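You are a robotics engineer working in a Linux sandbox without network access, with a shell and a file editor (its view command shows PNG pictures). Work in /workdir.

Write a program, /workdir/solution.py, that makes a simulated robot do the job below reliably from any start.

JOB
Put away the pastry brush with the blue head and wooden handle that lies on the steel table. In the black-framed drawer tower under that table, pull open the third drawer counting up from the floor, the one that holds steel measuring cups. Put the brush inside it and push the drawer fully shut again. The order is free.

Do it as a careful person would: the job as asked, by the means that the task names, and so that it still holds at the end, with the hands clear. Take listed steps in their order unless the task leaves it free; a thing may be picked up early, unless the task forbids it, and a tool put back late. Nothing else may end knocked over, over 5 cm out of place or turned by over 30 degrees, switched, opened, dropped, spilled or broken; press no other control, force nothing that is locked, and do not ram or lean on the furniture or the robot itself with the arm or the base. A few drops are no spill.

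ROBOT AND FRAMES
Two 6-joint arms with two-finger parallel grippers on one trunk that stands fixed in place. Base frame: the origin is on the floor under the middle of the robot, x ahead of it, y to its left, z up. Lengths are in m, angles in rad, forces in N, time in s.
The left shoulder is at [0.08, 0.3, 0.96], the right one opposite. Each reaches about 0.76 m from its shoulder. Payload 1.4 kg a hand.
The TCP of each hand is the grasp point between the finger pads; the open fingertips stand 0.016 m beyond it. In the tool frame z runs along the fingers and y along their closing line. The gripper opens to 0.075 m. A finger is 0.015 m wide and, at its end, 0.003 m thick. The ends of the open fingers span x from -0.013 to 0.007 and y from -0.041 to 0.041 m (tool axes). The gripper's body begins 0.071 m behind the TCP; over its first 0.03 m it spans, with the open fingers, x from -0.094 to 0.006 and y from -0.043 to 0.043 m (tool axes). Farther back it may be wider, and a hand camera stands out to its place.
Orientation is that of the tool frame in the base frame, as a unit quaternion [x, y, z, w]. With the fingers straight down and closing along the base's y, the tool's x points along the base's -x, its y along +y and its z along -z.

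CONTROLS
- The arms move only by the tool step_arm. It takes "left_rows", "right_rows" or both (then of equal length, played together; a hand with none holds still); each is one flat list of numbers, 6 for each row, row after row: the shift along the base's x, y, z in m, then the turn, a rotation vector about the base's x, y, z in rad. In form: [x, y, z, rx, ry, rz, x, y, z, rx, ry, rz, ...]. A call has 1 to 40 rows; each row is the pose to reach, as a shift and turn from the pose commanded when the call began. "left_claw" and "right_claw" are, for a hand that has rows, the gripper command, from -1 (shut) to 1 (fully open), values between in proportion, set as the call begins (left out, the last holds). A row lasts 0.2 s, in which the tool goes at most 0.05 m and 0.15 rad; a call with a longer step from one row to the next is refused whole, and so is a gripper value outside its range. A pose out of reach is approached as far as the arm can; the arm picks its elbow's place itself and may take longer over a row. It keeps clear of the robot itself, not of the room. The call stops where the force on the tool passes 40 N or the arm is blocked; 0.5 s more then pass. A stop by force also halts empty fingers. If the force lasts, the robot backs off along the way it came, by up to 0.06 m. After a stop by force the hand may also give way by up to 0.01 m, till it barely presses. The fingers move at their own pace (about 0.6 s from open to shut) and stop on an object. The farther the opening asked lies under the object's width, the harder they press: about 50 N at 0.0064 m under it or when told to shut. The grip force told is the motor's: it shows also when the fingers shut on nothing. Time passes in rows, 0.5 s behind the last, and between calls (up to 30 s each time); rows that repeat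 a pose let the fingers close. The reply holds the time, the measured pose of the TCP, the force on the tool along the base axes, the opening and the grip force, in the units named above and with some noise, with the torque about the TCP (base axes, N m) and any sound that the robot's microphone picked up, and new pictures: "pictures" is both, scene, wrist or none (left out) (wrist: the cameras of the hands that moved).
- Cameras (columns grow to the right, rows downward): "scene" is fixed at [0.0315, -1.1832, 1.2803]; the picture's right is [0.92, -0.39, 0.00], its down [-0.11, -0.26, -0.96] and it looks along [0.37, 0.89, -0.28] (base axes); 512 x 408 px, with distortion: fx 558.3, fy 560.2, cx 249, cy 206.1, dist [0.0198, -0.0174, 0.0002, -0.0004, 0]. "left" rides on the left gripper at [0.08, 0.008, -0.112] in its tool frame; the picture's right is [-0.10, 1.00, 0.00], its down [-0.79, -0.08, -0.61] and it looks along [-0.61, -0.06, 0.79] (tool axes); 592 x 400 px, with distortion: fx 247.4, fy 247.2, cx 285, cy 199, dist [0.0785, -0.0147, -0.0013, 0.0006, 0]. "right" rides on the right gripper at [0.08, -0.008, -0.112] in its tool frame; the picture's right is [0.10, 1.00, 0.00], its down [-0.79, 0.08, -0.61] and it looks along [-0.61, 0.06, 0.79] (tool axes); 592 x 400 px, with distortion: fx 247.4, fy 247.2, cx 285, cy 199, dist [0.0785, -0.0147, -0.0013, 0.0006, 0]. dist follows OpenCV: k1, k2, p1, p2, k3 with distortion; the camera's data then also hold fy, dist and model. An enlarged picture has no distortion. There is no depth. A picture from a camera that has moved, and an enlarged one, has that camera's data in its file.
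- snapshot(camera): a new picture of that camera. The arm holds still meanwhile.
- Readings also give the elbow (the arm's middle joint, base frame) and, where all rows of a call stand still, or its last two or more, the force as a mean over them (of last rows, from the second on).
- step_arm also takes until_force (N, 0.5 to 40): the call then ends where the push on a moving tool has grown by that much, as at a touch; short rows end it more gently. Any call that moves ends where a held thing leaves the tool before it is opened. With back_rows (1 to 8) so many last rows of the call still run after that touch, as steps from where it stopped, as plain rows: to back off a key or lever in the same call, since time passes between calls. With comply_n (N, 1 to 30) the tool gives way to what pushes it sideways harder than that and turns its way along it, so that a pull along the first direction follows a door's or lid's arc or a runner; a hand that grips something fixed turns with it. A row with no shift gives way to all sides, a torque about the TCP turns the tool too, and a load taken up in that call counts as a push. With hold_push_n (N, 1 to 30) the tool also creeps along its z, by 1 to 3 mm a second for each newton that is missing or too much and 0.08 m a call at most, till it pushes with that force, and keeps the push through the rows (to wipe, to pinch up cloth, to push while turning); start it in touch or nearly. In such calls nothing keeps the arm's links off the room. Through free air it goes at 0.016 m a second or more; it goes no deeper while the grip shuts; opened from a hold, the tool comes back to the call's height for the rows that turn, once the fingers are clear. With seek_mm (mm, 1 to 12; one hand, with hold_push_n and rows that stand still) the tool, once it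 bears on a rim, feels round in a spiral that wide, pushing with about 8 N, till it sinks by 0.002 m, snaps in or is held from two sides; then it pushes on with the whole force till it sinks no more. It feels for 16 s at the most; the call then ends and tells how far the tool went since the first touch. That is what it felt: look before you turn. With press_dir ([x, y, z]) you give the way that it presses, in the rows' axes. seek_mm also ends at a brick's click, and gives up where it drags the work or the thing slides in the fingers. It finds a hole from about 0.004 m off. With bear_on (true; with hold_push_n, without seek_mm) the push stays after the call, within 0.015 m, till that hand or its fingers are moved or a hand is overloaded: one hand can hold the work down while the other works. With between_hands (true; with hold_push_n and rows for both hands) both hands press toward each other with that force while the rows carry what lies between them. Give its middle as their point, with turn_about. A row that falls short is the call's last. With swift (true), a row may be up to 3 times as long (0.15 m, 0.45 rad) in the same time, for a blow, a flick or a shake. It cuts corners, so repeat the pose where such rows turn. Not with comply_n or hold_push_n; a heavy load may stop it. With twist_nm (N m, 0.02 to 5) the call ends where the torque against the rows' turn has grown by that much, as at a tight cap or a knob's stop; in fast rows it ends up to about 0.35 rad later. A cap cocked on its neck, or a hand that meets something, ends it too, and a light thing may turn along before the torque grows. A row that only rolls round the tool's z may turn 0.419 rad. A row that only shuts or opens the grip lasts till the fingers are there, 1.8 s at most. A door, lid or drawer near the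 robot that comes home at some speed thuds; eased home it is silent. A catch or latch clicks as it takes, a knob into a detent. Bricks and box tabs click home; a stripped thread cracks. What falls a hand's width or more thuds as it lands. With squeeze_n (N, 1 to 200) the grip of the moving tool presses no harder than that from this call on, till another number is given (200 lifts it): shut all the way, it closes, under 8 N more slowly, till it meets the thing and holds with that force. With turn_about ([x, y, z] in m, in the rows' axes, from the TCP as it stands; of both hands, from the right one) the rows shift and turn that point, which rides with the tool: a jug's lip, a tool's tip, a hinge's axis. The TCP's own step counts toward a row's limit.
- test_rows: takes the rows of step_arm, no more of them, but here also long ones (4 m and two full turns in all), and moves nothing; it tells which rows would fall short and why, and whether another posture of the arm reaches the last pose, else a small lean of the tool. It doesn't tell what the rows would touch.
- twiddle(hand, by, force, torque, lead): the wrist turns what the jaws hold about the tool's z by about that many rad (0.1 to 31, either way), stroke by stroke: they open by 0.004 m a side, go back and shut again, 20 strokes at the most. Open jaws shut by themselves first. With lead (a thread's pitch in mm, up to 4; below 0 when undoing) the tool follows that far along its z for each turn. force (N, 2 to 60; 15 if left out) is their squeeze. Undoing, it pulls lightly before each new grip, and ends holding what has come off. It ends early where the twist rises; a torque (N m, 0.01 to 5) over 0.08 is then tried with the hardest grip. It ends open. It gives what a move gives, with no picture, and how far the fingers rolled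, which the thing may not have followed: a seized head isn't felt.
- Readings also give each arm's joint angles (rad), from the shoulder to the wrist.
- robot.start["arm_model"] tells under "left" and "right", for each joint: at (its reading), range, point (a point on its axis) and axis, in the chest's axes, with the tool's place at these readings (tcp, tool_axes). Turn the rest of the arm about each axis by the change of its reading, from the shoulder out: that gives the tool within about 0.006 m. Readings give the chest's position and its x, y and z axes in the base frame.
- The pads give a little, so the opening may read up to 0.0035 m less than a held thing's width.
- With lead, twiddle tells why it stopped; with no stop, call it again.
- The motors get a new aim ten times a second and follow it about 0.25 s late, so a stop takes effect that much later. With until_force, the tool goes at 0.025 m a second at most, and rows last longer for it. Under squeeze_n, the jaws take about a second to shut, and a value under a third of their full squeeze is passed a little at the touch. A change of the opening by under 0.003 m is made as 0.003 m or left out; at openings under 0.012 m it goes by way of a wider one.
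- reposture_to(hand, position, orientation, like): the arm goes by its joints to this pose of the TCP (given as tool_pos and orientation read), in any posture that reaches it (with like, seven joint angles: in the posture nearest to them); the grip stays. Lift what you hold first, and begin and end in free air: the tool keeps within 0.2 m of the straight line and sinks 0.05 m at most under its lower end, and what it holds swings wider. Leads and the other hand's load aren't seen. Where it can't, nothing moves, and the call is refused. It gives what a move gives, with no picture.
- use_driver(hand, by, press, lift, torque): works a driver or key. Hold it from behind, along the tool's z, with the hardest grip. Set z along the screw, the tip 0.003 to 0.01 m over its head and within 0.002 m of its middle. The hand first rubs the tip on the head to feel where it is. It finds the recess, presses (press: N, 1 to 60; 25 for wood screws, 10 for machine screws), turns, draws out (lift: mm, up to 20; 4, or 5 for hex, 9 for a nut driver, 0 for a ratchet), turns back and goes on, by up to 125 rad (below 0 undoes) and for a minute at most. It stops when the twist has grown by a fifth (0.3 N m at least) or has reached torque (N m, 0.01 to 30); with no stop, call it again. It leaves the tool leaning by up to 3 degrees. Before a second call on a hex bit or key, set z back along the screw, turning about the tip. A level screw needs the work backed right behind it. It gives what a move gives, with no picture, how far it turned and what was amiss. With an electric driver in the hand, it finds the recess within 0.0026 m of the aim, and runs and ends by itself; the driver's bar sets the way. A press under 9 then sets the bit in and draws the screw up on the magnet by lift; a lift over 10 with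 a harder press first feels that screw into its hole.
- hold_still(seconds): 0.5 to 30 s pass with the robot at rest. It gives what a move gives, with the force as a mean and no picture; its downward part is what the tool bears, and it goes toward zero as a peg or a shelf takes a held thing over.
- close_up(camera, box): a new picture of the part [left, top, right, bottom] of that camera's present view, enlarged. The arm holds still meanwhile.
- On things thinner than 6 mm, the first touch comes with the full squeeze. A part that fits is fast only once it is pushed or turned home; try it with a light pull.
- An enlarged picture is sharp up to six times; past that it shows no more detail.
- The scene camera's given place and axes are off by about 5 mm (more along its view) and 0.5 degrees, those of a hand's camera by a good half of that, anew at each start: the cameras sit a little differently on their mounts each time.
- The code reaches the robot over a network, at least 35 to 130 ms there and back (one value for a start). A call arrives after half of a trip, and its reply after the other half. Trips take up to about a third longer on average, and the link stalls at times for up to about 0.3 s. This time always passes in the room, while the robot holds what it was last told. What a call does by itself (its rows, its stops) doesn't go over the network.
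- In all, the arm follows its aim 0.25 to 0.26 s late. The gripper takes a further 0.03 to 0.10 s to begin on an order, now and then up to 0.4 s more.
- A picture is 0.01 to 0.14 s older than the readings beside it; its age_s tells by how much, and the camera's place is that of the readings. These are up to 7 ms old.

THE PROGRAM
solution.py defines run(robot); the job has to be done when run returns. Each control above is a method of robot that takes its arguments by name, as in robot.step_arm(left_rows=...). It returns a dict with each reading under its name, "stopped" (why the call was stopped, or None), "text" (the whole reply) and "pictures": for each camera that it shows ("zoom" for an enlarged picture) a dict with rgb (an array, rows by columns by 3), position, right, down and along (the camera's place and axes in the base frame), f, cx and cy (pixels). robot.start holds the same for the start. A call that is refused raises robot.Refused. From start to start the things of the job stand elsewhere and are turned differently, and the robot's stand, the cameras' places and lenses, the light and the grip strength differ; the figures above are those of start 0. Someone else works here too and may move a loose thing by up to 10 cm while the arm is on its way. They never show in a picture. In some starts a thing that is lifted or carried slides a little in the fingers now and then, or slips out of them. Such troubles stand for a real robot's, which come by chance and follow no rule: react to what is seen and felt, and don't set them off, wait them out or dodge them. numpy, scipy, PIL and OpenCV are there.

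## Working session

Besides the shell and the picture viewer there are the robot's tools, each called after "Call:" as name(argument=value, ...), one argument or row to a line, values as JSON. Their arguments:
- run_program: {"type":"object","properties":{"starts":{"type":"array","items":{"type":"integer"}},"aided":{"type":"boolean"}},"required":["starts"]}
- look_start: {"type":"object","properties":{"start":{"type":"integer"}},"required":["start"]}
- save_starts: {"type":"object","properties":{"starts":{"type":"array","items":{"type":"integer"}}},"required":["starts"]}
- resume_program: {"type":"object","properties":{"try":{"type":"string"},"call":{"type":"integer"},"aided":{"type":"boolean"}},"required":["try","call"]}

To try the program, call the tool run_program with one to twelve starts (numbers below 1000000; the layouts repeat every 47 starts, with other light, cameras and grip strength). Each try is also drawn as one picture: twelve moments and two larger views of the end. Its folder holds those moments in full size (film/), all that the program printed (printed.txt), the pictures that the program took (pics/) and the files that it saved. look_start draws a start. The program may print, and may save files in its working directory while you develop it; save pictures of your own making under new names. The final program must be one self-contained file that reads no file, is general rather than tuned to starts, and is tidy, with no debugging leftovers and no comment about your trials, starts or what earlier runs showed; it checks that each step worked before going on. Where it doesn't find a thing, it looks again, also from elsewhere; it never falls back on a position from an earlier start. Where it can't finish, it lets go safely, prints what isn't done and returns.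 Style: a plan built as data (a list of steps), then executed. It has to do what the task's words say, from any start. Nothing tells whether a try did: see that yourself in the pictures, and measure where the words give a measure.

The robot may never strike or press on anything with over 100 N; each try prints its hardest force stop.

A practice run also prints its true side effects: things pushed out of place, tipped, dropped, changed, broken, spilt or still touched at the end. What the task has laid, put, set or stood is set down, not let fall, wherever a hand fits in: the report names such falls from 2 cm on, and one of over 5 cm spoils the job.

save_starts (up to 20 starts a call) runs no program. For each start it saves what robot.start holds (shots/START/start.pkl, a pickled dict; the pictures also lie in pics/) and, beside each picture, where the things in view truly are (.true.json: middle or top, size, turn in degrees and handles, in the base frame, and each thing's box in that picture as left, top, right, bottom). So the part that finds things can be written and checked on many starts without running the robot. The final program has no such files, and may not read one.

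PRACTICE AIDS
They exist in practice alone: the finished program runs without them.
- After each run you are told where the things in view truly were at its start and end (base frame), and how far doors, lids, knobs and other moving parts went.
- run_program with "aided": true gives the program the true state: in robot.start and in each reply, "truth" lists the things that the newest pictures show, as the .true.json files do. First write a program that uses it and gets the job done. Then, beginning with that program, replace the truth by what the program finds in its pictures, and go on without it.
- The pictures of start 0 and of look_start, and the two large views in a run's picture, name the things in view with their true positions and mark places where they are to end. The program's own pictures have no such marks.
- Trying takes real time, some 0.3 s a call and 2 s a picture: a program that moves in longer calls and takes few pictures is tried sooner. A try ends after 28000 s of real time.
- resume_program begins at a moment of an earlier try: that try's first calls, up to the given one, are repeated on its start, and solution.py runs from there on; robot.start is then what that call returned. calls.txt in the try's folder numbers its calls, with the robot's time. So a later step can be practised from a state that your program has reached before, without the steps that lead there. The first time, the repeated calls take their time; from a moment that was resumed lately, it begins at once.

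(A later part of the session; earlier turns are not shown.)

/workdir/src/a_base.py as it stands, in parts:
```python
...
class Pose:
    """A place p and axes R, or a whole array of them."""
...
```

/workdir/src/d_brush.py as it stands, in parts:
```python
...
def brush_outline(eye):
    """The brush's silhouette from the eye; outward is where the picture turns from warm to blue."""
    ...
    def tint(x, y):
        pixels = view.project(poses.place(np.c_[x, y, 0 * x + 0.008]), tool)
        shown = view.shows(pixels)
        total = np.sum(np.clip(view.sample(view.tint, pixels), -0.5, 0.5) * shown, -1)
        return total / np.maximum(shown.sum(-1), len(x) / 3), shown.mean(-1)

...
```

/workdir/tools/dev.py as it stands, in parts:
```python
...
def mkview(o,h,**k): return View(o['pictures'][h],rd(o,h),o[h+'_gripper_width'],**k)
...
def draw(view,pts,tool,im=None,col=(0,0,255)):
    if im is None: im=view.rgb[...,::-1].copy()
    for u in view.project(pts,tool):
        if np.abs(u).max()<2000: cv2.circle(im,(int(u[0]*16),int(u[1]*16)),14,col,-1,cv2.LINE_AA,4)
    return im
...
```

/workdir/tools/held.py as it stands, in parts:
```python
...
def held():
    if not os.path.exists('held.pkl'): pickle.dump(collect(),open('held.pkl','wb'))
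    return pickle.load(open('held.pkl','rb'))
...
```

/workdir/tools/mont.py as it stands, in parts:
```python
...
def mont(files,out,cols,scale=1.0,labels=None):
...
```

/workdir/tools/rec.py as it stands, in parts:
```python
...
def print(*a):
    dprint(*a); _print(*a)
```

```bash
cd /workdir; cat src/j_fetch.py src/k_place.py src/l_plan.py; cat tools/rec.py tools/dev.py
```

```text
# ---------------------------------------------------------------- getting hold of the brush

TABLE_AREA = np.array([[TABLE_FRONT - 0.05, TABLE_RIGHT - 0.1], [0.45, 0.3]])
TIP_RISE = 0.002          # the fingertips meet the table this far above the fitted brush's underside
LOOK_RISE = 0.085


def sight_brush(arm):
    """Look for the brush on the table from where the hand is. Gives whether it was seen."""
    pose = search_brush(arm.look(), arm.tool(), TABLE_TOP, TABLE_AREA, arm.rig.brush)
    note(arm, 'brush', pose)  #dbg
    if pose is not None:
        arm.rig.brush = pose
    return pose is not None


def find_brush(rig):
    """Look over the table from one place after another till the brush is seen."""
    x, y = grid(np.linspace(-0.12, 0.24, 8), np.linspace(-0.31, 0.04, 8))
    points = np.c_[x, y, 0 * x + TABLE_TOP]
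    for arm in rig.nearest_first(points):
        for _ in arm.survey(points, [0.35, 0.42, 0.5], 4, lambda p, eye: unit(eye - p)[:, 2] < 0.35, 0.6):
            if sight_brush(arm):
                return
    raise Trouble("the brush is not to be seen on the table")


def leave_brush(arm):
    """Let go, rise and look where the brush lies now."""
    if arm.grip is not None:
        arm.grip = None
        arm.set_jaws(arm.opening + 0.02)
    low = arm.tool()
    arm.slide_to(arm.raised(low, 0.025), 0.008)
    arm.slide_to(arm.raised(low, LOOK_RISE), 0.015)
    if not sight_brush(arm):
        find_brush(arm.rig)


def hover(arm, grip, opening):
    """Bring the fingers close over their place at the brush. Gives whether the brush still lies as planned."""
    rig, planned = arm.rig, arm.rig.brush
    rig.call_on(arm)
    arm.set_jaws(opening)
    arm.travel(arm.posture(arm.raised(planned @ grip, LOOK_RISE)))
    if not sight_brush(arm):
        find_brush(rig)
        return False
    change = planned.step_to(rig.brush)
    reachable = reach_gap(arm, (rig.brush @ grip).shifted([TIP_RISE * EZ]))[0] > 0
    if np.linalg.norm(change[:2]) > 0.03 or abs(change[5]) > 0.2 or not reachable:
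        return False
    arm.settle(arm.raised(rig.brush @ grip, 0.032))
    pose, count, share = fit_brush(arm.look(), arm.tool(), rig.brush, [0.006, 0.006, 0.004, 0.012, 0.012, 0.05])
    note(arm, 'close', pose, count=count, share=share)  #dbg
    print('  close', count, round(share, 2), brush_match(arm.view, arm.tool(), rig.brush), rig.brush.step_to(pose) * np.repeat([1000, 57.3], 3))  #dbg
    if count > 14 and share > 0.5:
        rig.brush = pose
    elif brush_match(arm.view, arm.tool(), rig.brush) < 0.05:
        leave_brush(arm)
        return False
    return True


def touch_down(arm, tool):
    """Lower the fingertips till they just rest. Gives how far above the table they came to lie."""
    tool = tool.shifted(TIP_RISE * EZ)
    arm.settle(arm.raised(tool, 0.016))
    arm.slide_to(tool.shifted(-0.004 * EZ))
    print('  touch', arm.tool().step_to(tool) * np.repeat([1000, 57.3], 3), arm.force, 'elbow', arm.q[2])  #dbg
    return arm.tool().p[2] - tool.p[2]


def pinch(arm, pinches, k):
    """Pinch the brush where it lies. Gives whether the fingers hold it."""
    grip, opening = pinches.tools[k], pinches.opening[k]
    print(f' pinch {arm.hand} station {pinches.station[k]} pitch/skew/tilt', np.degrees([pinches.pitch[k], pinches.skew[k], pinches.tilt[k]]))  #dbg
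    if not hover(arm, grip, opening):
        return False
    if touch_down(arm, arm.rig.brush @ grip) < 0.007:
        arm.set_jaws(0)
        print('  closed', arm.opening, pinches.width[k])  #dbg
        if 0.6 * pinches.width[k] < arm.opening < opening - 0.008:
            squared = Pose(pinches.station[k] * EX)
            squared = squared @ Pose(np.zeros(3), euler("Z", -pinches.skew[k])) @ squared.inverse()
            arm.grip = squared @ arm.rig.brush.inverse() @ arm.tool()
            arm.rig.taken_at = arm.tool()
            return True
        arm.set_jaws(opening)
    leave_brush(arm)
    return False


def carrying_merit(arm, brushes):
    """For each pose of the brush and each carrying grip, how well it can be both taken and laid down."""
    room = arm.rig.room[arm.hand]
    good = np.flatnonzero(room >= max(r.max() for r in arm.rig.room.values()) - 0.005)
    merits = np.full((len(brushes.p), len(room)), -1.0)
    if len(good):
        gaps = reach_gap(arm, brushes[:, None] @ CARRYING.tools[good])
        merits[:, good] = np.where(gaps > 0.008, room[good] + 0.3 * np.minimum(gaps, 0.03) + 0.02, gaps - 0.008)
    return merits


def shift_brush(arm, head_first):
    """Move the pinched brush low over the table to its edge, where a carrying grip can take it."""
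    rig, start = arm.rig, arm.tool()
    x, y, heading = grid([TABLE_FRONT - 0.012, TABLE_FRONT + 0.015], np.arange(-0.26, 0.07, 0.03),
                         np.radians(np.arange(-50, 61, 10)))
    near_ends = flat_pose(x, y, rig.brush.p[2], heading)
    goals = near_ends @ Pose(0.09 * EX, euler("Z", np.pi * head_first))
    tools = goals @ arm.grip
    tools = tools.shifted(np.outer(start.p[2] - tools.p[:, 2], EZ))
    merits = np.max([carrying_merit(a, goals).max(1) + 0.003 * (a is arm) for a in rig.arms], 0)
    merits -= 0.02 * np.linalg.norm(tools.p - start.p, axis=1)
    merits[goals.p[:, 0] < TABLE_FRONT + 0.045] = -np.inf
    least = min(0.01, arm.body_gap(arm.q, rig.obstacles()) - 0.004)
    for k in np.argsort(-merits)[:np.isfinite(merits).sum()]:
        way = pose_line(start, tools[k])
        if (reach_gap(arm, way).min() > least
                and box_distance(carried(way[3:], arm.hand_balls()), room_boxes()).min() > 0.012):
            print('  shift to', goals[k].p, np.degrees(goals[k].yaw), merits[k])  #dbg
            arm.glide(arm.raised(start, 0.01))
            arm.glide(arm.raised(tools[k], 0.01), 0.012)
            arm.glide(tools[k])
            break
    leave_brush(arm)


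def plan_shift(rig):
    """The best pinch for moving the brush on the table: its merit, the arm and its number."""
    gaps = np.array([reach_gap(arm, rig.brush @ SHIFTING.tools) for arm in rig.arms])
    merits = (1 + 10 * np.minimum(gaps, 0.02) - 0.8 * np.abs(SHIFTING.skew) - 1.5 * np.abs(SHIFTING.tilt)
              - 12 * np.maximum(np.abs(SHIFTING.station) - 0.08, 0))
    merits[gaps < 0.004] = -np.inf
    i, k = np.unravel_index(np.argmax(merits), merits.shape)
    return merits[i, k], rig.arms[i], k


def plan_rake(arm):
    """How best to draw the brush nearer with shut fingers: hooked behind it or, where that is too far, on top of it.

    Gives the merit, the arm, the tool's pose in the brush's frame and the pull.
    """
    brush = arm.rig.brush
    on_top, station, swerve, pitch, roll = grid(
        [0, 1], [-0.078, -0.06, -0.03, 0, 0.03, 0.06, 0.078], np.radians(range(-30, 31, 10)),
        np.radians(np.r_[20:32:2, 32:60:3]), np.radians(range(-90, 91, 15)))
    met = brush.place(np.outer(station, EX))
    away = met - arm.base()
    heading = np.arctan2(away[:, 1], away[:, 0]) + swerve
    way = np.c_[np.cos(heading), np.sin(heading), 0 * heading]
    across = np.abs(np.sin(heading - brush.yaw))
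    beyond = (brush_half_width(station) + 0.012 - 0.006 * across) / np.maximum(across, 0.3) + 0.004
    tips = met + np.where(on_top[:, None], 0.008 * EZ, beyond[:, None] * way)
    tools = tips_at(tips, euler("ZYZ", heading, np.pi / 2 + pitch, roll), 0)
    slope = pitch - 0.31 * np.abs(np.sin(roll))
    follows = 1 / (1 + (across * station / 0.07) ** 2)   # how far the brush's middle comes along
    margins = [(met[:, 0] - 0.025 - TABLE_FRONT, way[:, 0]), (brush.p[0] - 0.05 - TABLE_FRONT, way[:, 0] * follows),
               (met[:, 1] - 0.04 - TABLE_RIGHT, way[:, 1]), (brush.p[1] - 0.04 - TABLE_RIGHT, way[:, 1] * follows),
               (0.06 - met[:, 1], -way[:, 1])]
    pull = np.minimum(np.min([margin / np.maximum(speed, 0.05) for margin, speed in margins], 0), 0.09)
    gaps = reach_gap(arm, tools)
    merit = (np.where(on_top, -0.1, np.minimum(slope, 0.5) * across) + 1.2 * np.abs(station) + 2 * pull
             + np.interp(gaps, [0.003, 0.008, 0.02], [-0.06, 0.02, 0.06]) + 0.7 - np.linalg.norm(away, axis=1))
    merit[(gaps < 0.003) | (pull < 0.03) | (on_top == 0) & ((across < 0.5) | (slope < 0.17))] = -np.inf
    best = np.argmax(merit)
    print(f' rake? {arm.hand} merit {merit[best]:.2f} top {on_top[best]} station {station[best]} pull {pull[best]:.3f} gap {gaps[best]:.3f} across {across[best]:.2f} swerve/pitch/roll', np.degrees([swerve[best], pitch[best], roll[best]]))  #dbg
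    return merit[best], arm, brush.inverse() @ tools[best], -pull[best] * way[best]


def rake_brush(arm, grip, pull):
    if hover(arm, grip, 0.002):
        tool = arm.rig.brush @ grip
        height = touch_down(arm, tool)
        tool = tool.shifted((TIP_RISE + max(height - 0.008, -0.002)) * EZ)
        arm.play(arm.posture(pose_line(tool, tool.shifted(pull)))[1:], 0.008)
        print('  raked', arm.tool().step_to(tool.shifted(pull)) * 1000, arm.force)  #dbg
        leave_brush(arm)


def bring_nearer(rig, failures):
    """Shift or rake the brush toward the table's edge. Gives whether that could be begun as planned."""
    shift_merit, arm, k = plan_shift(rig)
    rake_merit, *rake = max(map(plan_rake, rig.arms), key=lambda plan: plan[0])
    print(' shift merit', shift_merit)  #dbg
    if max(shift_merit, rake_merit) == -np.inf:
        raise Trouble("the brush lies out of reach")
    if rake_merit > shift_merit - 0.15 * failures:
        rake_brush(*rake)
    elif pinch(arm, SHIFTING, k):
        shift_brush(arm, SHIFTING.station[k] > 0)
    else:
        return False
    return True


def put_back(rig):
    """If a hand still holds the brush, lay it down on the table where it was taken."""
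    for arm in rig.arms:
        if arm.grip is not None:
            if arm.tool().p[2] > rig.taken_at.p[2] + 0.02 or arm.tool().p[2] < TABLE_UNDER:
                arm.travel(arm.posture(arm.raised(rig.taken_at, 0.06)))
                arm.slide_to(rig.taken_at)
            leave_brush(arm)


def pick_up_brush(rig):
    """Take the brush with a grip that can lay it down in the drawer, bringing it nearer first where needed."""
    put_back(rig)
    find_brush(rig)
    failures = 0
    for _ in range(14):
        print('brush', rig.brush.p, np.degrees(rig.brush.yaw), truthb(rig))  #dbg
        merits = np.array([carrying_merit(arm, rig.brush[None])[0] for arm in rig.arms])
        i, k = np.unravel_index(np.argmax(merits), merits.shape)
        try:
            if merits[i, k] <= 0:
                failures = 0 if bring_nearer(rig, failures) else failures + 1
            elif pinch(rig.arms[i], CARRYING, k):
                rig.arms[i].glide(rig.arms[i].raised(rig.taken_at, 0.06), 0.008)
                return
        except Slip as slip:
            print("The brush slipped out of the fingers; looking for it again.")
            slip.arm.set_jaws(0.04)
            leave_brush(slip.arm)
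    raise Trouble("the fingers got no good hold of the brush")


# ---------------------------------------------------------------- laying it in the drawer

def inspect_drawer(rig):
    """See that the drawer is open and holds the cups, and work out how much room each grip has beside them."""
    for view, tool in look_into_drawer(rig):
        if rig.slide < OPEN_ENOUGH:
            raise Trouble(f"the drawer is only {rig.slide:.2f} m out")
        cups = find_cups(view, tool, rig.slide)
        if len(cups) < 2:
            continue
        rig.cups = np.vstack(cups)
        print('cups', (rig.cups + [rig.slide, 0, 0])[::7].ravel())  #dbg
        rig.spots = drawer_spots(rig)
        if len(rig.spots):
            for arm in rig.arms:
                rig.room[arm.hand] = np.array([best_placing(arm, CARRYING.tools[k], width, 6)[0]
                                               for k, width in enumerate(CARRYING.width)])
            print({h: np.round(r * 1000).astype(int).tolist() for h, r in rig.room.items()})  #dbg
            return
    raise Trouble("no measuring cups with room beside them are to be seen")


def brush_slid(arm):
    """Fit how the brush sits between the fingers in the last picture. Gives whether that has clearly changed."""
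    pivots, shifts = np.radians([0, 9, -9, 18, -18, 28, -28, 40, -40]), (0, 0.015, -0.015)
    guesses = [Pose(arm.grip.p + shift * EX, euler("Y", pivot) @ arm.grip.R) for pivot, shift in product(pivots, shifts)]
    fit = fit_outline(arm.view, guesses, [0.006, 0.002, 0.002, 0.02, 0.06, 0.02], Pose.nudged)
    ends = np.outer([-BRUSH_END, BRUSH_END], EX)
    moved = (arm.grip @ fit.tool.inverse()).place(ends) - ends
    slid = fit.count > 9 and fit.share > 0.75 and np.any(np.abs(moved) > [0.011, 0.005, 0.006])
    print('  grip', fit.count, round(fit.share, 2), slid, arm.grip.step_to(fit.tool) * np.repeat([1000, 57.3], 3), arm.opening, truthb(arm.rig))  #dbg
    if slid:
        arm.grip = fit.tool
    note(arm, 'held', arm.tool() @ arm.grip.inverse(), count=fit.count, share=fit.share)  #dbg
    return slid


def lay_brush(rig):
    arm = next(arm for arm in rig.arms if arm.grip is not None)
    arm.look()
    brush_slid(arm)
    for _ in range(4):
        room, tool, up = best_placing(arm, arm.grip, arm.opening, 24)
        print('place', round(room, 4), (tool @ arm.grip.inverse()).p + [rig.slide, 0, 0], Rotation.from_matrix((tool @ arm.grip.inverse()).R).as_euler('ZYX', True), up)  #dbg
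        if room < 0:
            raise Trouble("there is no room for the hand as it holds the brush")
        arm.travel(arm.posture(tool.shifted(DESCENT[-1] * up)))
        tower = sight_tower(arm, cups=rig.cups)
        if not brush_slid(arm) and tower is not None:
            break
    tool = tool if tower is None else tower @ tool
    arm.settle(tool.shifted(DESCENT[-1] * up))
    try:
        arm.glide(tool.shifted(0.07 * up), 0.008)
        arm.settle(tool.shifted(0.06 * up))
        arm.glide(tool.shifted(-0.002 * up))
        print('  down', arm.tool().step_to(tool) * np.repeat([1000, 57.3], 3), arm.force, arm.opening)  #dbg
        arm.look(); note(arm, 'down', arm.tool() @ arm.grip.inverse(), plan=(tool.p, tool.R)); print('   ', truthb(rig))  #dbg
        if arm.tool().p[2] > tool.p[2] + 0.015:
            raise Trouble("the hand came to rest above the drawer's floor")
        arm.grip = None
        arm.set_jaws(arm.opening + RELEASE_GAP)
    finally:
        arm.slide_to(tool.shifted((DESCENT[-1] + 0.01) * up), 0.012)


def check_brush(rig):
    """See that the brush lies in the drawer, low enough for it to shut."""
    if all(arm.grip is None for arm in rig.arms):
        for view, tool in look_into_drawer(rig):
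            area = np.array([[-rig.slide, -FRONT_HALF], [0.05, FRONT_HALF]])
            for level in (DRAWER_FLOOR, (DRAWER_FLOOR + CUP_TOP) / 2, CUP_TOP):
                pose = search_brush(view, tool, level, area)
                if pose is not None:
                    print('  inside', level, pose.p + [rig.slide, 0, 0], np.degrees(pose.yaw), truthb(rig))  #dbg
                    rig.stowed = True
                    return
    raise Trouble("the brush is not to be seen in the drawer")


# ---------------------------------------------------------------- the job

def clear_hands(rig):
    rig.call_on(None)


Step = namedtuple("Step", "name action after_trouble")

PLAN = [
    Step("find the drawer tower", find_tower, find_tower),
    Step("pull the third drawer open", open_drawer, find_tower),
    Step("find room beside the measuring cups", inspect_drawer, open_drawer),
    Step("pick up the brush", pick_up_brush, check_brush),
    Step("lay the brush in the drawer", lay_brush, check_brush),
    Step("see that the brush lies inside", check_brush, inspect_drawer),
    Step("push the drawer shut", shut_drawer, shut_drawer),
    Step("take the hands away", clear_hands, clear_hands),
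]
MOST_TROUBLES = 8


def attempt(rig, name, action):
    """Carry out one step. Gives whether it worked."""
    print('==', name, len(rig.robot.log))  #dbg
    try:
        action(rig)
    except (Trouble, rig.robot.Refused) as trouble:
        print(f"Could not {name}: {trouble}.")
        return False
    return True


def give_up(rig):
    """Leave things safe, and tell what is not done."""
    attempt(rig, "put the brush back on the table", put_back)
    if rig.slide > SHUT_ENOUGH:
        attempt(rig, "push the drawer shut", shut_drawer)
    hands_clear = attempt(rig, "take the hands away", clear_hands)
    for done, lack in ((rig.stowed, "the brush is not in the drawer"),
                       (rig.slide <= SHUT_ENOUGH, "the drawer is not shut"), (hands_clear, "the hands are not clear")):
        if not done:
            print(f"Not done: {lack}.")


def run(robot):
    rig = Rig(robot)
    actions = [step.action for step in PLAN]
    at, troubles = 0, 0
    while at < len(PLAN):
        step = PLAN[at]
        if attempt(rig, step.name, step.action):
            at += 1
            continue
        troubles += 1
        if troubles == MOST_TROUBLES:
            return give_up(rig)
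        at = actions.index(step.after_trouble)
    print("The brush is in the third drawer, and the drawer is shut.")


# ---- practice recorder (not part of the final program)
import pickle as _pickle
class _Recorder:
    def __init__(s, robot):
        s._r = robot; s.start = robot.start; s.Refused = robot.Refused; s.log = [('start', {}, robot.start)]; s.notes = []
    def __getattr__(s, name):
        f = getattr(s._r, name)
        def call(**k):
            o = f(**k); s.log.append((name, k, o)); return o
        return call
def note(arm, tag, pose, **k):
    r = arm.rig.robot; t = arm.tool()
    r.notes.append(dict(i=len(r.log) - 1, tag=tag, hand=arm.hand, tool=(t.p, t.R), tower=(arm.rig.tower.p, arm.rig.tower.R), off=arm.offsets.copy(), drift=arm.drift.copy(), slide=arm.rig.slide, pose=None if pose is None else (pose.p, pose.R), **k))
def truthb(rig):
    b = [t for o in rig.robot.log for t in o[2].get('truth', []) if t['name'] == 'pastry brush' and not (abs(t['centre'][2] - 0.656) < 0.0011 and t['tilt'] == 0)]
    if not b: return ''
    b = b[-1]; return 'true', (rig.tower.inverse() @ Pose(b['centre'])).p, round(b['yaw'] - np.degrees(rig.tower.yaw)), b['tilt']
def trued(rig):
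    return [t['now'] for t in rig.robot.log[-1][2].get('truth', []) if t['name'] == 'third tower drawer']
_run = run
def run(robot):
    np.set_printoptions(precision=4, suppress=True, linewidth=170)
    r = _Recorder(robot)
    try: _run(r)
    finally:
        _pickle.dump(r.log, open('log.pkl', 'wb')); _pickle.dump(r.notes, open('notes.pkl', 'wb'))
_print = print
def dprint(*a):
    with open('dbg.txt', 'a') as f: _print(*a, file=f)
def print(*a):
    dprint(*a); _print(*a)
import sys,glob,pickle,json,time
sys.path.insert(0,'/workdir/tools')
for f in sorted(glob.glob('/workdir/src/*.py')): exec(compile(open(f).read(),f,'exec'),globals())
def note(*a,**k): pass
def truthb(r): return ''
np.set_printoptions(precision=3,suppress=True,linewidth=170)
from aik import truth
from mont import mont
def shot(s): return pickle.load(open(f'/workdir/shots/{s}/start.pkl','rb'))
def load(run): return pickle.load(open(f'/workdir/runs/{run}/log.pkl','rb'))
def rd(o,h): return Pose(o[h+'_tool_pos'],Rotation.from_quat(o[h+'_orientation']).as_matrix())
def mkview(o,h,**k): return View(o['pictures'][h],rd(o,h),o[h+'_gripper_width'],**k)
def true_tower(s):
    d=truth(s%47)['third tower drawer']; n=-unit(np.array(d['axis'])); H=np.array(d['handles'][0])+0.024*n
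    return flat_pose(H[0],H[1],0,np.arctan2(n[1],n[0]))
def draw(view,pts,tool,im=None,col=(0,0,255)):
    if im is None: im=view.rgb[...,::-1].copy()
    for u in view.project(pts,tool):
        if np.abs(u).max()<2000: cv2.circle(im,(int(u[0]*16),int(u[1]*16)),14,col,-1,cv2.LINE_AA,4)
    return im
class Fake:
    def __init__(s,start): s.start=start
def notes(run): return pickle.load(open(f'/workdir/runs/{run}/notes.pkl','rb'))
def calibrated(run,upto=None):
    """replays the tower sightings of a run"""
    L=load(run); rig=Rig(Fake(L[0][2]))
    for a in rig.arms:
        f=search_tower(a.view)
        if f: rig.sighted(a,f[0])
    for n in notes(run):
        if n['tag']=='tower':
            a=at(rig,L,n['i'],n['hand']); f=fit_tower(a.view,a.tool(),0,[0.015]*3+[0.04]*3+[1e-4],(14,10,8,6,4,3,2))
            if f[3]>0.6: rig.sighted(a,f[0])
    return rig,L
def at(rig,L,i,hand):
    a=[a for a in rig.arms if a.hand==hand][0]; a.read(L[i][2]); a.view=View(L[i][2]['pictures'][hand],a.reading,a.opening); return a
def true_brush(s):
    b=truth(s%47)['pastry brush']; return true_tower(s).inverse()@flat_pose(*b['centre'][:2],0.9,np.radians(b['yaw']))
def trued(r): return ''
```

```bash
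cd /workdir; ls runs | tr '\n' ' '; echo; cat tools/t_held.py; cat tools/notes.py; cat runs/022_start83/dbg.txt | tail -50; cat runs/022_start83/printed.txt
```

```text
003_start0 004_start0 005_start0 005_start3 005_start9 006_start5 007_start5 008_start36 008_start8 009_start47 009_start50 009_start54 009_start56 010_start50 010_start51 010_start56 011_start50 011_start56 012_start47 012_start50 012_start51 012_start52 013_start47 013_start51 013_start52 013_start72 013_start80 013_start82 014_start52 014_start54 014_start72 014_start82 015_start119 015_start50 015_start67 015_start74 015_start77 015_start81 016_start119 017_start119 018_start119 019_start166 019_start58 019_start59 019_start68 019_start69 019_start73 019_start78 019_start98 020_start127 020_start48 020_start49 020_start53 020_start55 020_start66 020_start75 020_start79 021_start53 021_start55 021_start57 021_start60 021_start79 021_start94 022_start103 022_start61 022_start62 022_start63 022_start64 022_start65 022_start70 022_start71 022_start76 022_start83 022_start97 022_start99 
from held import *
G=true_grips()
for spread in ([0.006, 0.002, 0.002, 0.02, 0.06, 0.02],[0.006, 0.001, 0.0007, 0.02, 0.06, 0.02]):
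  ims=[];lab=[];E=[]
  for r,n,v,g,tg in G:
    t0=time.time()
    gs=[Pose(g.p + along * EX, euler("Y", pivot) @ g.R) for pivot, along in product(np.radians([0, 9, -9, 18, -18, 28, -28, 40, -40]), (0, 0.015, -0.015))]
    f=fit_outline(v,gs,spread,Pose.nudged)
    im=draw(v,brush_outline((f.tool@v.mount).p)[0],f.tool); ims.append(im[40:330,180:420]); lab.append(f"{r[1:3]}/{r[9:]}:{n['i']}")
    s=''
    if tg:
        B=tg[0]@f.tool.inverse(); e=(B.place(np.array([[0,0,0.0055]]))[0]-tg[1])@B.R*1000; s=f'err {e} tilt {np.degrees(np.arccos(B.R[2,2])):.1f} {tg[2]}'; E.append(e)
    print(r,n['i'],f.count,'%.2f'%f.share,np.round(g.step_to(f.tool)*np.repeat([1000,57.3],3),1),s,'%.1fs'%(time.time()-t0))
  print(np.median(E,0),np.median(np.abs(E-np.median(E,0)),0))
mont(ims,'/workdir/view/a.png',9,0.8,lab)
from dev import *
# usage: notes.py cols scale tags run[:from[:to]] ...
ims=[];lab=[];tags=sys.argv[3].split(',')
for arg in sys.argv[4:]:
    r,*k=arg.split(':'); L=load(r); lo=int(k[0]) if k else 0; hi=int(k[1]) if len(k)>1 else 10**6
    for n in notes(r):
        if (n['tag'] in tags or tags==['all']) and lo<=n['i']<=hi:
            v=mkview(L[n['i']][2],n['hand']); t=Pose(*n['tool']); im=v.rgb[...,::-1].copy(); extra=''
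            if n.get('pose') is not None:
                B=Pose(*n['pose']); rel=B.inverse()@t; im=draw(v,brush_outline((rel@v.mount).p)[0],rel,im); extra=' z%.3f'%B.p[2]
            if n['tag']=='tower':
                t=Pose(*n['fit']); eye=(t@v.mount).p; rows=front_edges(eye); sl=n['fslide']
                if sl>0.05: rows=np.vstack([rows[(rows[:,0]!=THIRD)&~hidden_by(drawer_block(sl)[0],rows[:,2:5],eye)],drawer_edges(eye,sl)])
                P=rows[:,2:5]+sl*np.outer((rows[:,0]==THIRD)*rows[:,1],-EX); im=draw(v,P[~behind_table(P,eye)],t,im)
            if 'count' in n: extra+=' %d %.2f'%(n['count'],n['share'])
            ims.append(im); lab.append(f"{r[9:]}:{n['i']} {n['hand'][0]} {n['tag']}"+extra)
mont(ims,'/workdir/view/a.png',int(sys.argv[1]),float(sys.argv[2]),lab)
  sight right 1 57 0.97 0.2633 [ 2.3498  0.1685 -5.6783 -0.3279 -1.0586 -0.907 ]
cups [ 0.1077  0.054   0.038   0.1273 -0.078   0.038 ]
{'left': [11, 12, 12, 14, 11, 12, 13, 11, 7, 7, 8, 8, 7, 9, 11, 10], 'right': [10, 12, 13, 13, 11, 12, 12, 10, 7, 7, 7, 8, 8, 9, 11, 9]}
== pick up the brush 31
brush [ 0.009  -0.0299  0.8996] 63.87881845460582 ('true', array([ 0.0038, -0.0225,  0.906 ]), 64, 0)
 pinch right station -0.075 pitch/skew/tilt [50.  0.  0.]
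  close 65 0.98 0.17311949750609584 [ 0.697   6.4081 -2.9457  0.5127 -0.2916 -0.0932]
  touch [ 0.4087  0.8249 -0.2452  0.3611  0.2474  0.183 ] [ 1.6027 -0.3892  3.8   ] elbow 0.9582234143913186
  closed 0.0164 0.017036363636363634
== lay the brush in the drawer 45
  grip 22 0.92 True [  3.5793  -0.6208   1.3868  -0.5812 -17.9332  -0.7093] 0.0164 ('true', array([-0.0162, -0.0287,  0.957 ]), 64, 1)
place 0.0051 [ 0.1569 -0.0187  0.5314] [0.7509 8.7413 1.104 ] [-0.1382 -0.0009  1.    ]
  sight right 1 70 0.84 0.2633 [ 5.1858  0.4376 -3.4748 -0.2173 -0.683   0.9272]
  grip 16 1.0 True [-7.3339 -0.0992 -1.5502 -0.1315 17.108  -0.0042] 0.0164 ('true', array([-0.1255, -0.0197,  0.668 ]), 4, 4)
place 0.0125 [ 0.1546 -0.0093  0.5292] [3.6338 7.2575 0.4335] [-0.2255 -0.0099  1.    ]
  sight right 1 71 0.84 0.2633 [ 4.4548  1.1697 -3.7463 -0.3699 -0.2751 -0.1577]
  grip 24 0.92 True [-10.8487  -0.7319   3.8235  -0.113  -18.3007  -0.2317] 0.0164 ('true', array([-0.144 , -0.0156,  0.652 ]), 5, 10)
place -0.0014 [ 0.0329 -0.0262  0.5209] [91.456   1.9153  1.4193] [ 0.0006 -0.0393  1.    ]
Could not lay the brush in the drawer: there is no room for the hand as it holds the brush.
== see that the brush lies inside 50
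Could not see that the brush lies inside: the brush is not to be seen in the drawer.
== find room beside the measuring cups 50
Could not find room beside the measuring cups: stopped in row 6 (right hand): the arm was blocked; the commanded pose is now the measured one.
== pull the third drawer open 52
stroke left [-0.024  0.     0.59 ] 0 0.0 [10. 70.] 0.035
Could not pull the third drawer open: stopped in row 4 (right hand): the arm was blocked; the commanded pose is now the measured one.
== find the drawer tower 53
  sight left 1 81 0.9 0.2653 [-1.5801 12.4368  0.8059 -0.1061 -0.2403  0.0226]
  sight left 16 78 0.78 0.2653 [-5.404  -0.2186 -2.9932 -0.0213 -1.5487 -1.5714]
Could not find the drawer tower: the right hand does not make out the tower from near by.
== find the drawer tower 61
  sight left 1 87 0.94 0.2604 [ 0.1774 -2.4727  0.1748 -0.2005 -0.0854  0.8456]
  sight left 1 77 0.87 0.2605 [-1.4118  1.9809 -4.2328  0.0108 -1.2132 -0.6977]
Could not find the drawer tower: the right hand does not make out the tower from near by.
== find the drawer tower 68
  sight left 1 75 0.83 0.2605 [ 0.5343 -2.475   1.3063 -0.2583  0.2426  0.8028]
  sight left 1 78 0.89 0.2606 [-1.464   1.8745 -4.1949  0.0013 -1.1519 -0.6543]
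Could not find the drawer tower: the right hand does not make out the tower from near by.
== find the drawer tower 75
  sight left 1 81 0.9 0.2655 [ 0.7435  9.6031  1.9143 -0.0069  0.3924  0.2433]
  sight left 2 80 0.8 0.2565 [-3.5649 -0.3947 -1.9847 -0.0996 -1.0738 -1.2155]
Could not find the drawer tower: the right hand does not make out the tower from near by.
== put the brush back on the table 82
Could not put the brush back on the table: the brush is not to be seen on the table.
== push the drawer shut 105
stroke right [ 0.    -0.115  0.59 ] 1 0.0 [20. 70.] 0.035
  feel 13 3 [37.298   3.0316  7.1867  1.7653 -0.1988  1.3205] [-14.193   -1.7575   6.4   ]  [-0.0]
  sight right 1 147 0.83 0.0015 [ 1.9968  4.3889 -0.6552 -0.1384  0.3717 -0.2988]
== take the hands away 127
Not done: the brush is not in the drawer.
Could not lay the brush in the drawer: there is no room for the hand as it holds the brush.
Could not see that the brush lies inside: the brush is not to be seen in the drawer.
Could not find room beside the measuring cups: stopped in row 6 (right hand): the arm was blocked; the commanded pose is now the measured one.
Could not pull the third drawer open: stopped in row 4 (right hand): the arm was blocked; the commanded pose is now the measured one.
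Could not find the drawer tower: the right hand does not make out the tower from near by.
Could not find the drawer tower: the right hand does not make out the tower from near by.
Could not find the drawer tower: the right hand does not make out the tower from near by.
Could not find the drawer tower: the right hand does not make out the tower from near by.
Could not put the brush back on the table: the brush is not to be seen on the table.
Not done: the brush is not in the drawer.
```

```bash
cd /workdir/tools; cat held.py; python notes.py 3 1 held 022_start83 014_start54
```

```text
from dev import *
import os
def collect():
    out=[]
    for d in sorted(glob.glob('/workdir/runs/01[3-9]*')+glob.glob('/workdir/runs/0[2-9]*')):
        r=d.split('/')[-1]
        if not os.path.exists(d+'/notes.pkl'): continue
        L=load(r); N=notes(r)
        sl=lambda o,h:{'pictures':{h:o['pictures'][h]},**{a:b for a,b in o.items() if a.startswith(h) or a=='truth'}}
        ins=[n for n in N if n['tag']=='tower' and n.get('fslide',0)>0.2 and n['share']>=0.7]
        for n in [n for n in N if n['tag'] in('held',)][:5]:
            c=[m for m in N if m['tag']=='close' and m['i']<n['i']][-1]; h=c['hand']
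            j=next(j for j in range(c['i'],n['i']) if L[j][1].get(h+'_claw')==-1)
            ch=Chain(L[0][2],h); tool=Pose(*c['tower']).inverse()@ch.tool(ch.joints(rd(L[j][2],h))+c['off'])
            g=Pose(*c['pose']).inverse()@tool
            tw=[m for m in N if m['tag']=='tower' and m['i']==n['i']]
            out.append((r,n,sl(L[n['i']][2],h),(g.p,g.R),tw[0] if tw else None,(ins[0],sl(L[ins[0]['i']][2],ins[0]['hand']))))
    return out
def held():
    if not os.path.exists('held.pkl'): pickle.dump(collect(),open('held.pkl','wb'))
    return pickle.load(open('held.pkl','rb'))
RE=[14,10,8,6,4,3,2]
def true_grips():
    """grip as the truth and the tower fit (with cups) give it; None if there is no tower fit"""
    out=[]
    for r,n,o,g,tw,(ni,oi) in held():
        s=int(r.split('start')[1]); TT=true_tower(s); tg=None
        b=[t for t in o['truth'] if t['name']=='pastry brush']; d=[t['now'] for t in o['truth'] if t['name']=='third tower drawer']
        v=mkview(o,n['hand'])
        if tw and b and d:
            vi=mkview(oi,ni['hand']); sp=np.r_[[0.01]*3,[0.04]*3,0.01]; f1=fit_tower(vi,Pose(*ni['tool']),ni['slide'],sp,RE)
            cups=np.vstack(find_cups(vi,f1.tool,f1.slide)); sp[6]=1e-4
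            f=fit_tower(v,Pose(*tw['tool']),f1.slide,sp,RE,cups)
            tg=(f.tool,(TT.inverse()@Pose(b[0]['centre'])).p+(d[0]-f.slide)*EX,b[0]['tilt'])
        out.append((r,n,v,Pose(*g),tg))
    return out
if __name__=='__main__':
    ims=[];lab=[]
    for r,n,v,g,tg in true_grips():
        im=draw(v,brush_outline((g@v.mount).p)[0],g); ims.append(im[40:330,180:420]); lab.append(f"{r[1:3]}/{r[9:]}:{n['i']}")
        if tg:
            B=tg[0]@g.inverse(); print(r,n['i'],g.p,'err in brush axes',(B.place(np.array([[0,0,0.0055]]))[0]-tg[1])@B.R*1000,'tilt est %.1f true %s'%(np.degrees(np.arccos(B.R[2,2])),tg[2]))
    mont(ims,'/workdir/view/a.png',9,0.8,lab)
```

View /workdir/view/a.png

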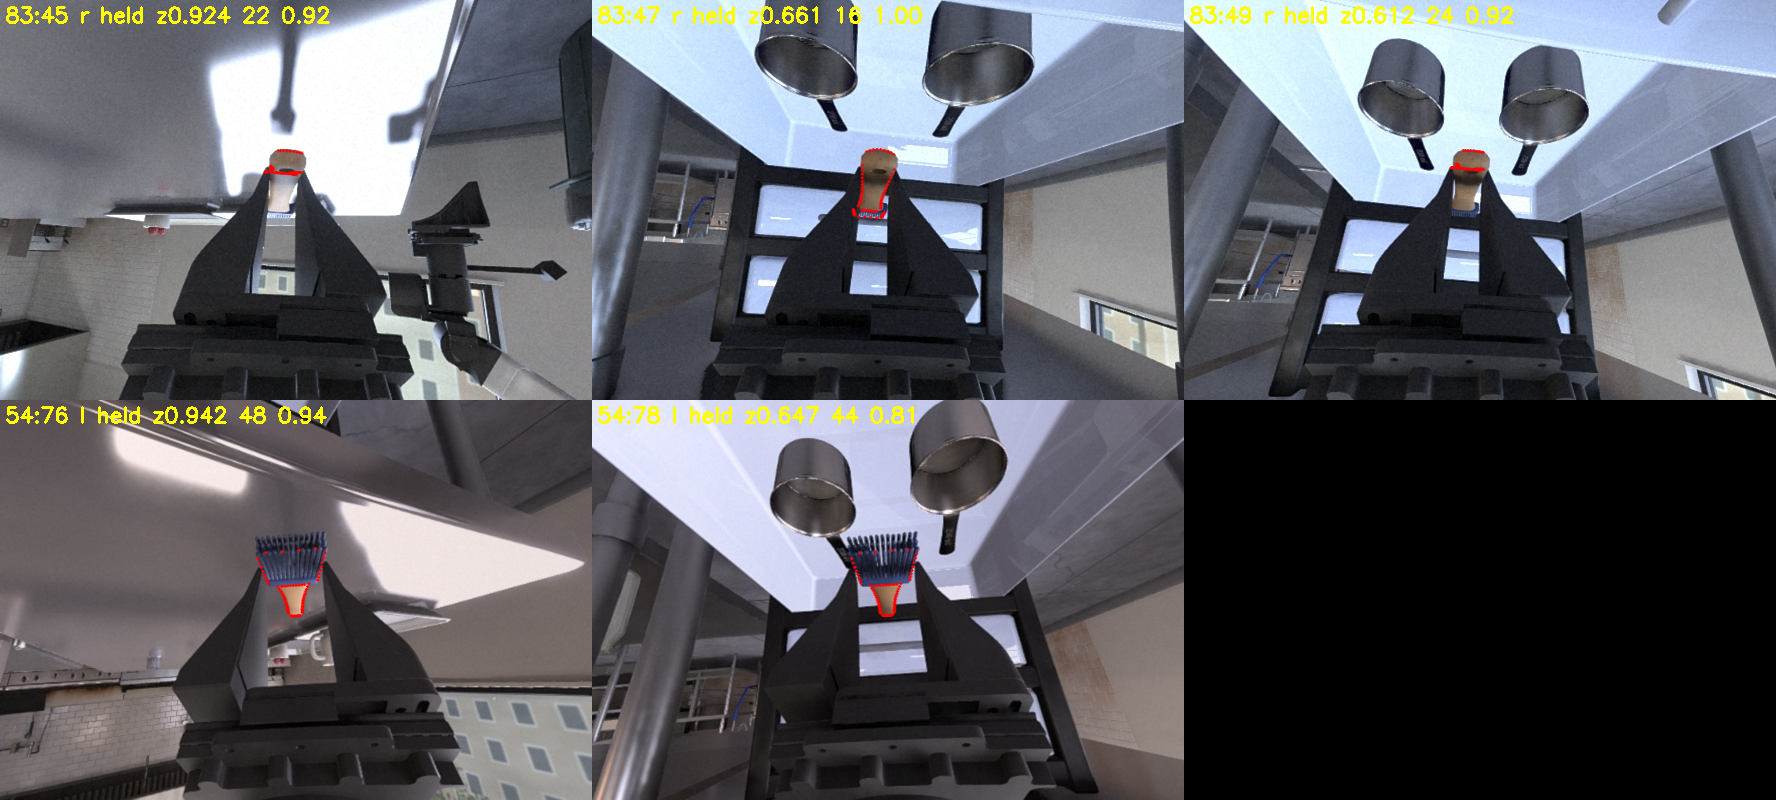

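```bash
cd /workdir/tools; sed -i "s|tool=Pose(\*c\['tower'\]).inverse()@ch.tool|tool=Pose(*c['tower']).inverse()@Pose(c.get('drift',np.zeros(3)))@ch.tool|" held.py; rm held.pkl; cat > t_held2.py <<'E'
from held import *
H=held(); print(len(H))
ims=[];lab=[]
for r,n,o,g,tw,_ in H:
    v=mkview(o,n['hand']); g=Pose(*g)
    im=draw(v,brush_outline((g@v.mount).p)[0],g)[100:260,245:335]
    t=np.clip(v.tint[100:260,245:335]/0.4,-1,1); c=np.stack([128-127*t,128-60*abs(t),128+127*t],-1).astype(np.uint8)
    ims.append(np.hstack([im,c])); lab.append(f"{r[1:3]}/{r[9:]}:{n['i']}")
mont(ims,'/workdir/view/a.png',12,0.9,lab)
E
time python t_held2.py
```

```text
106
real	0m3.194s
user	0m2.281s
sys	0m0.775s
```

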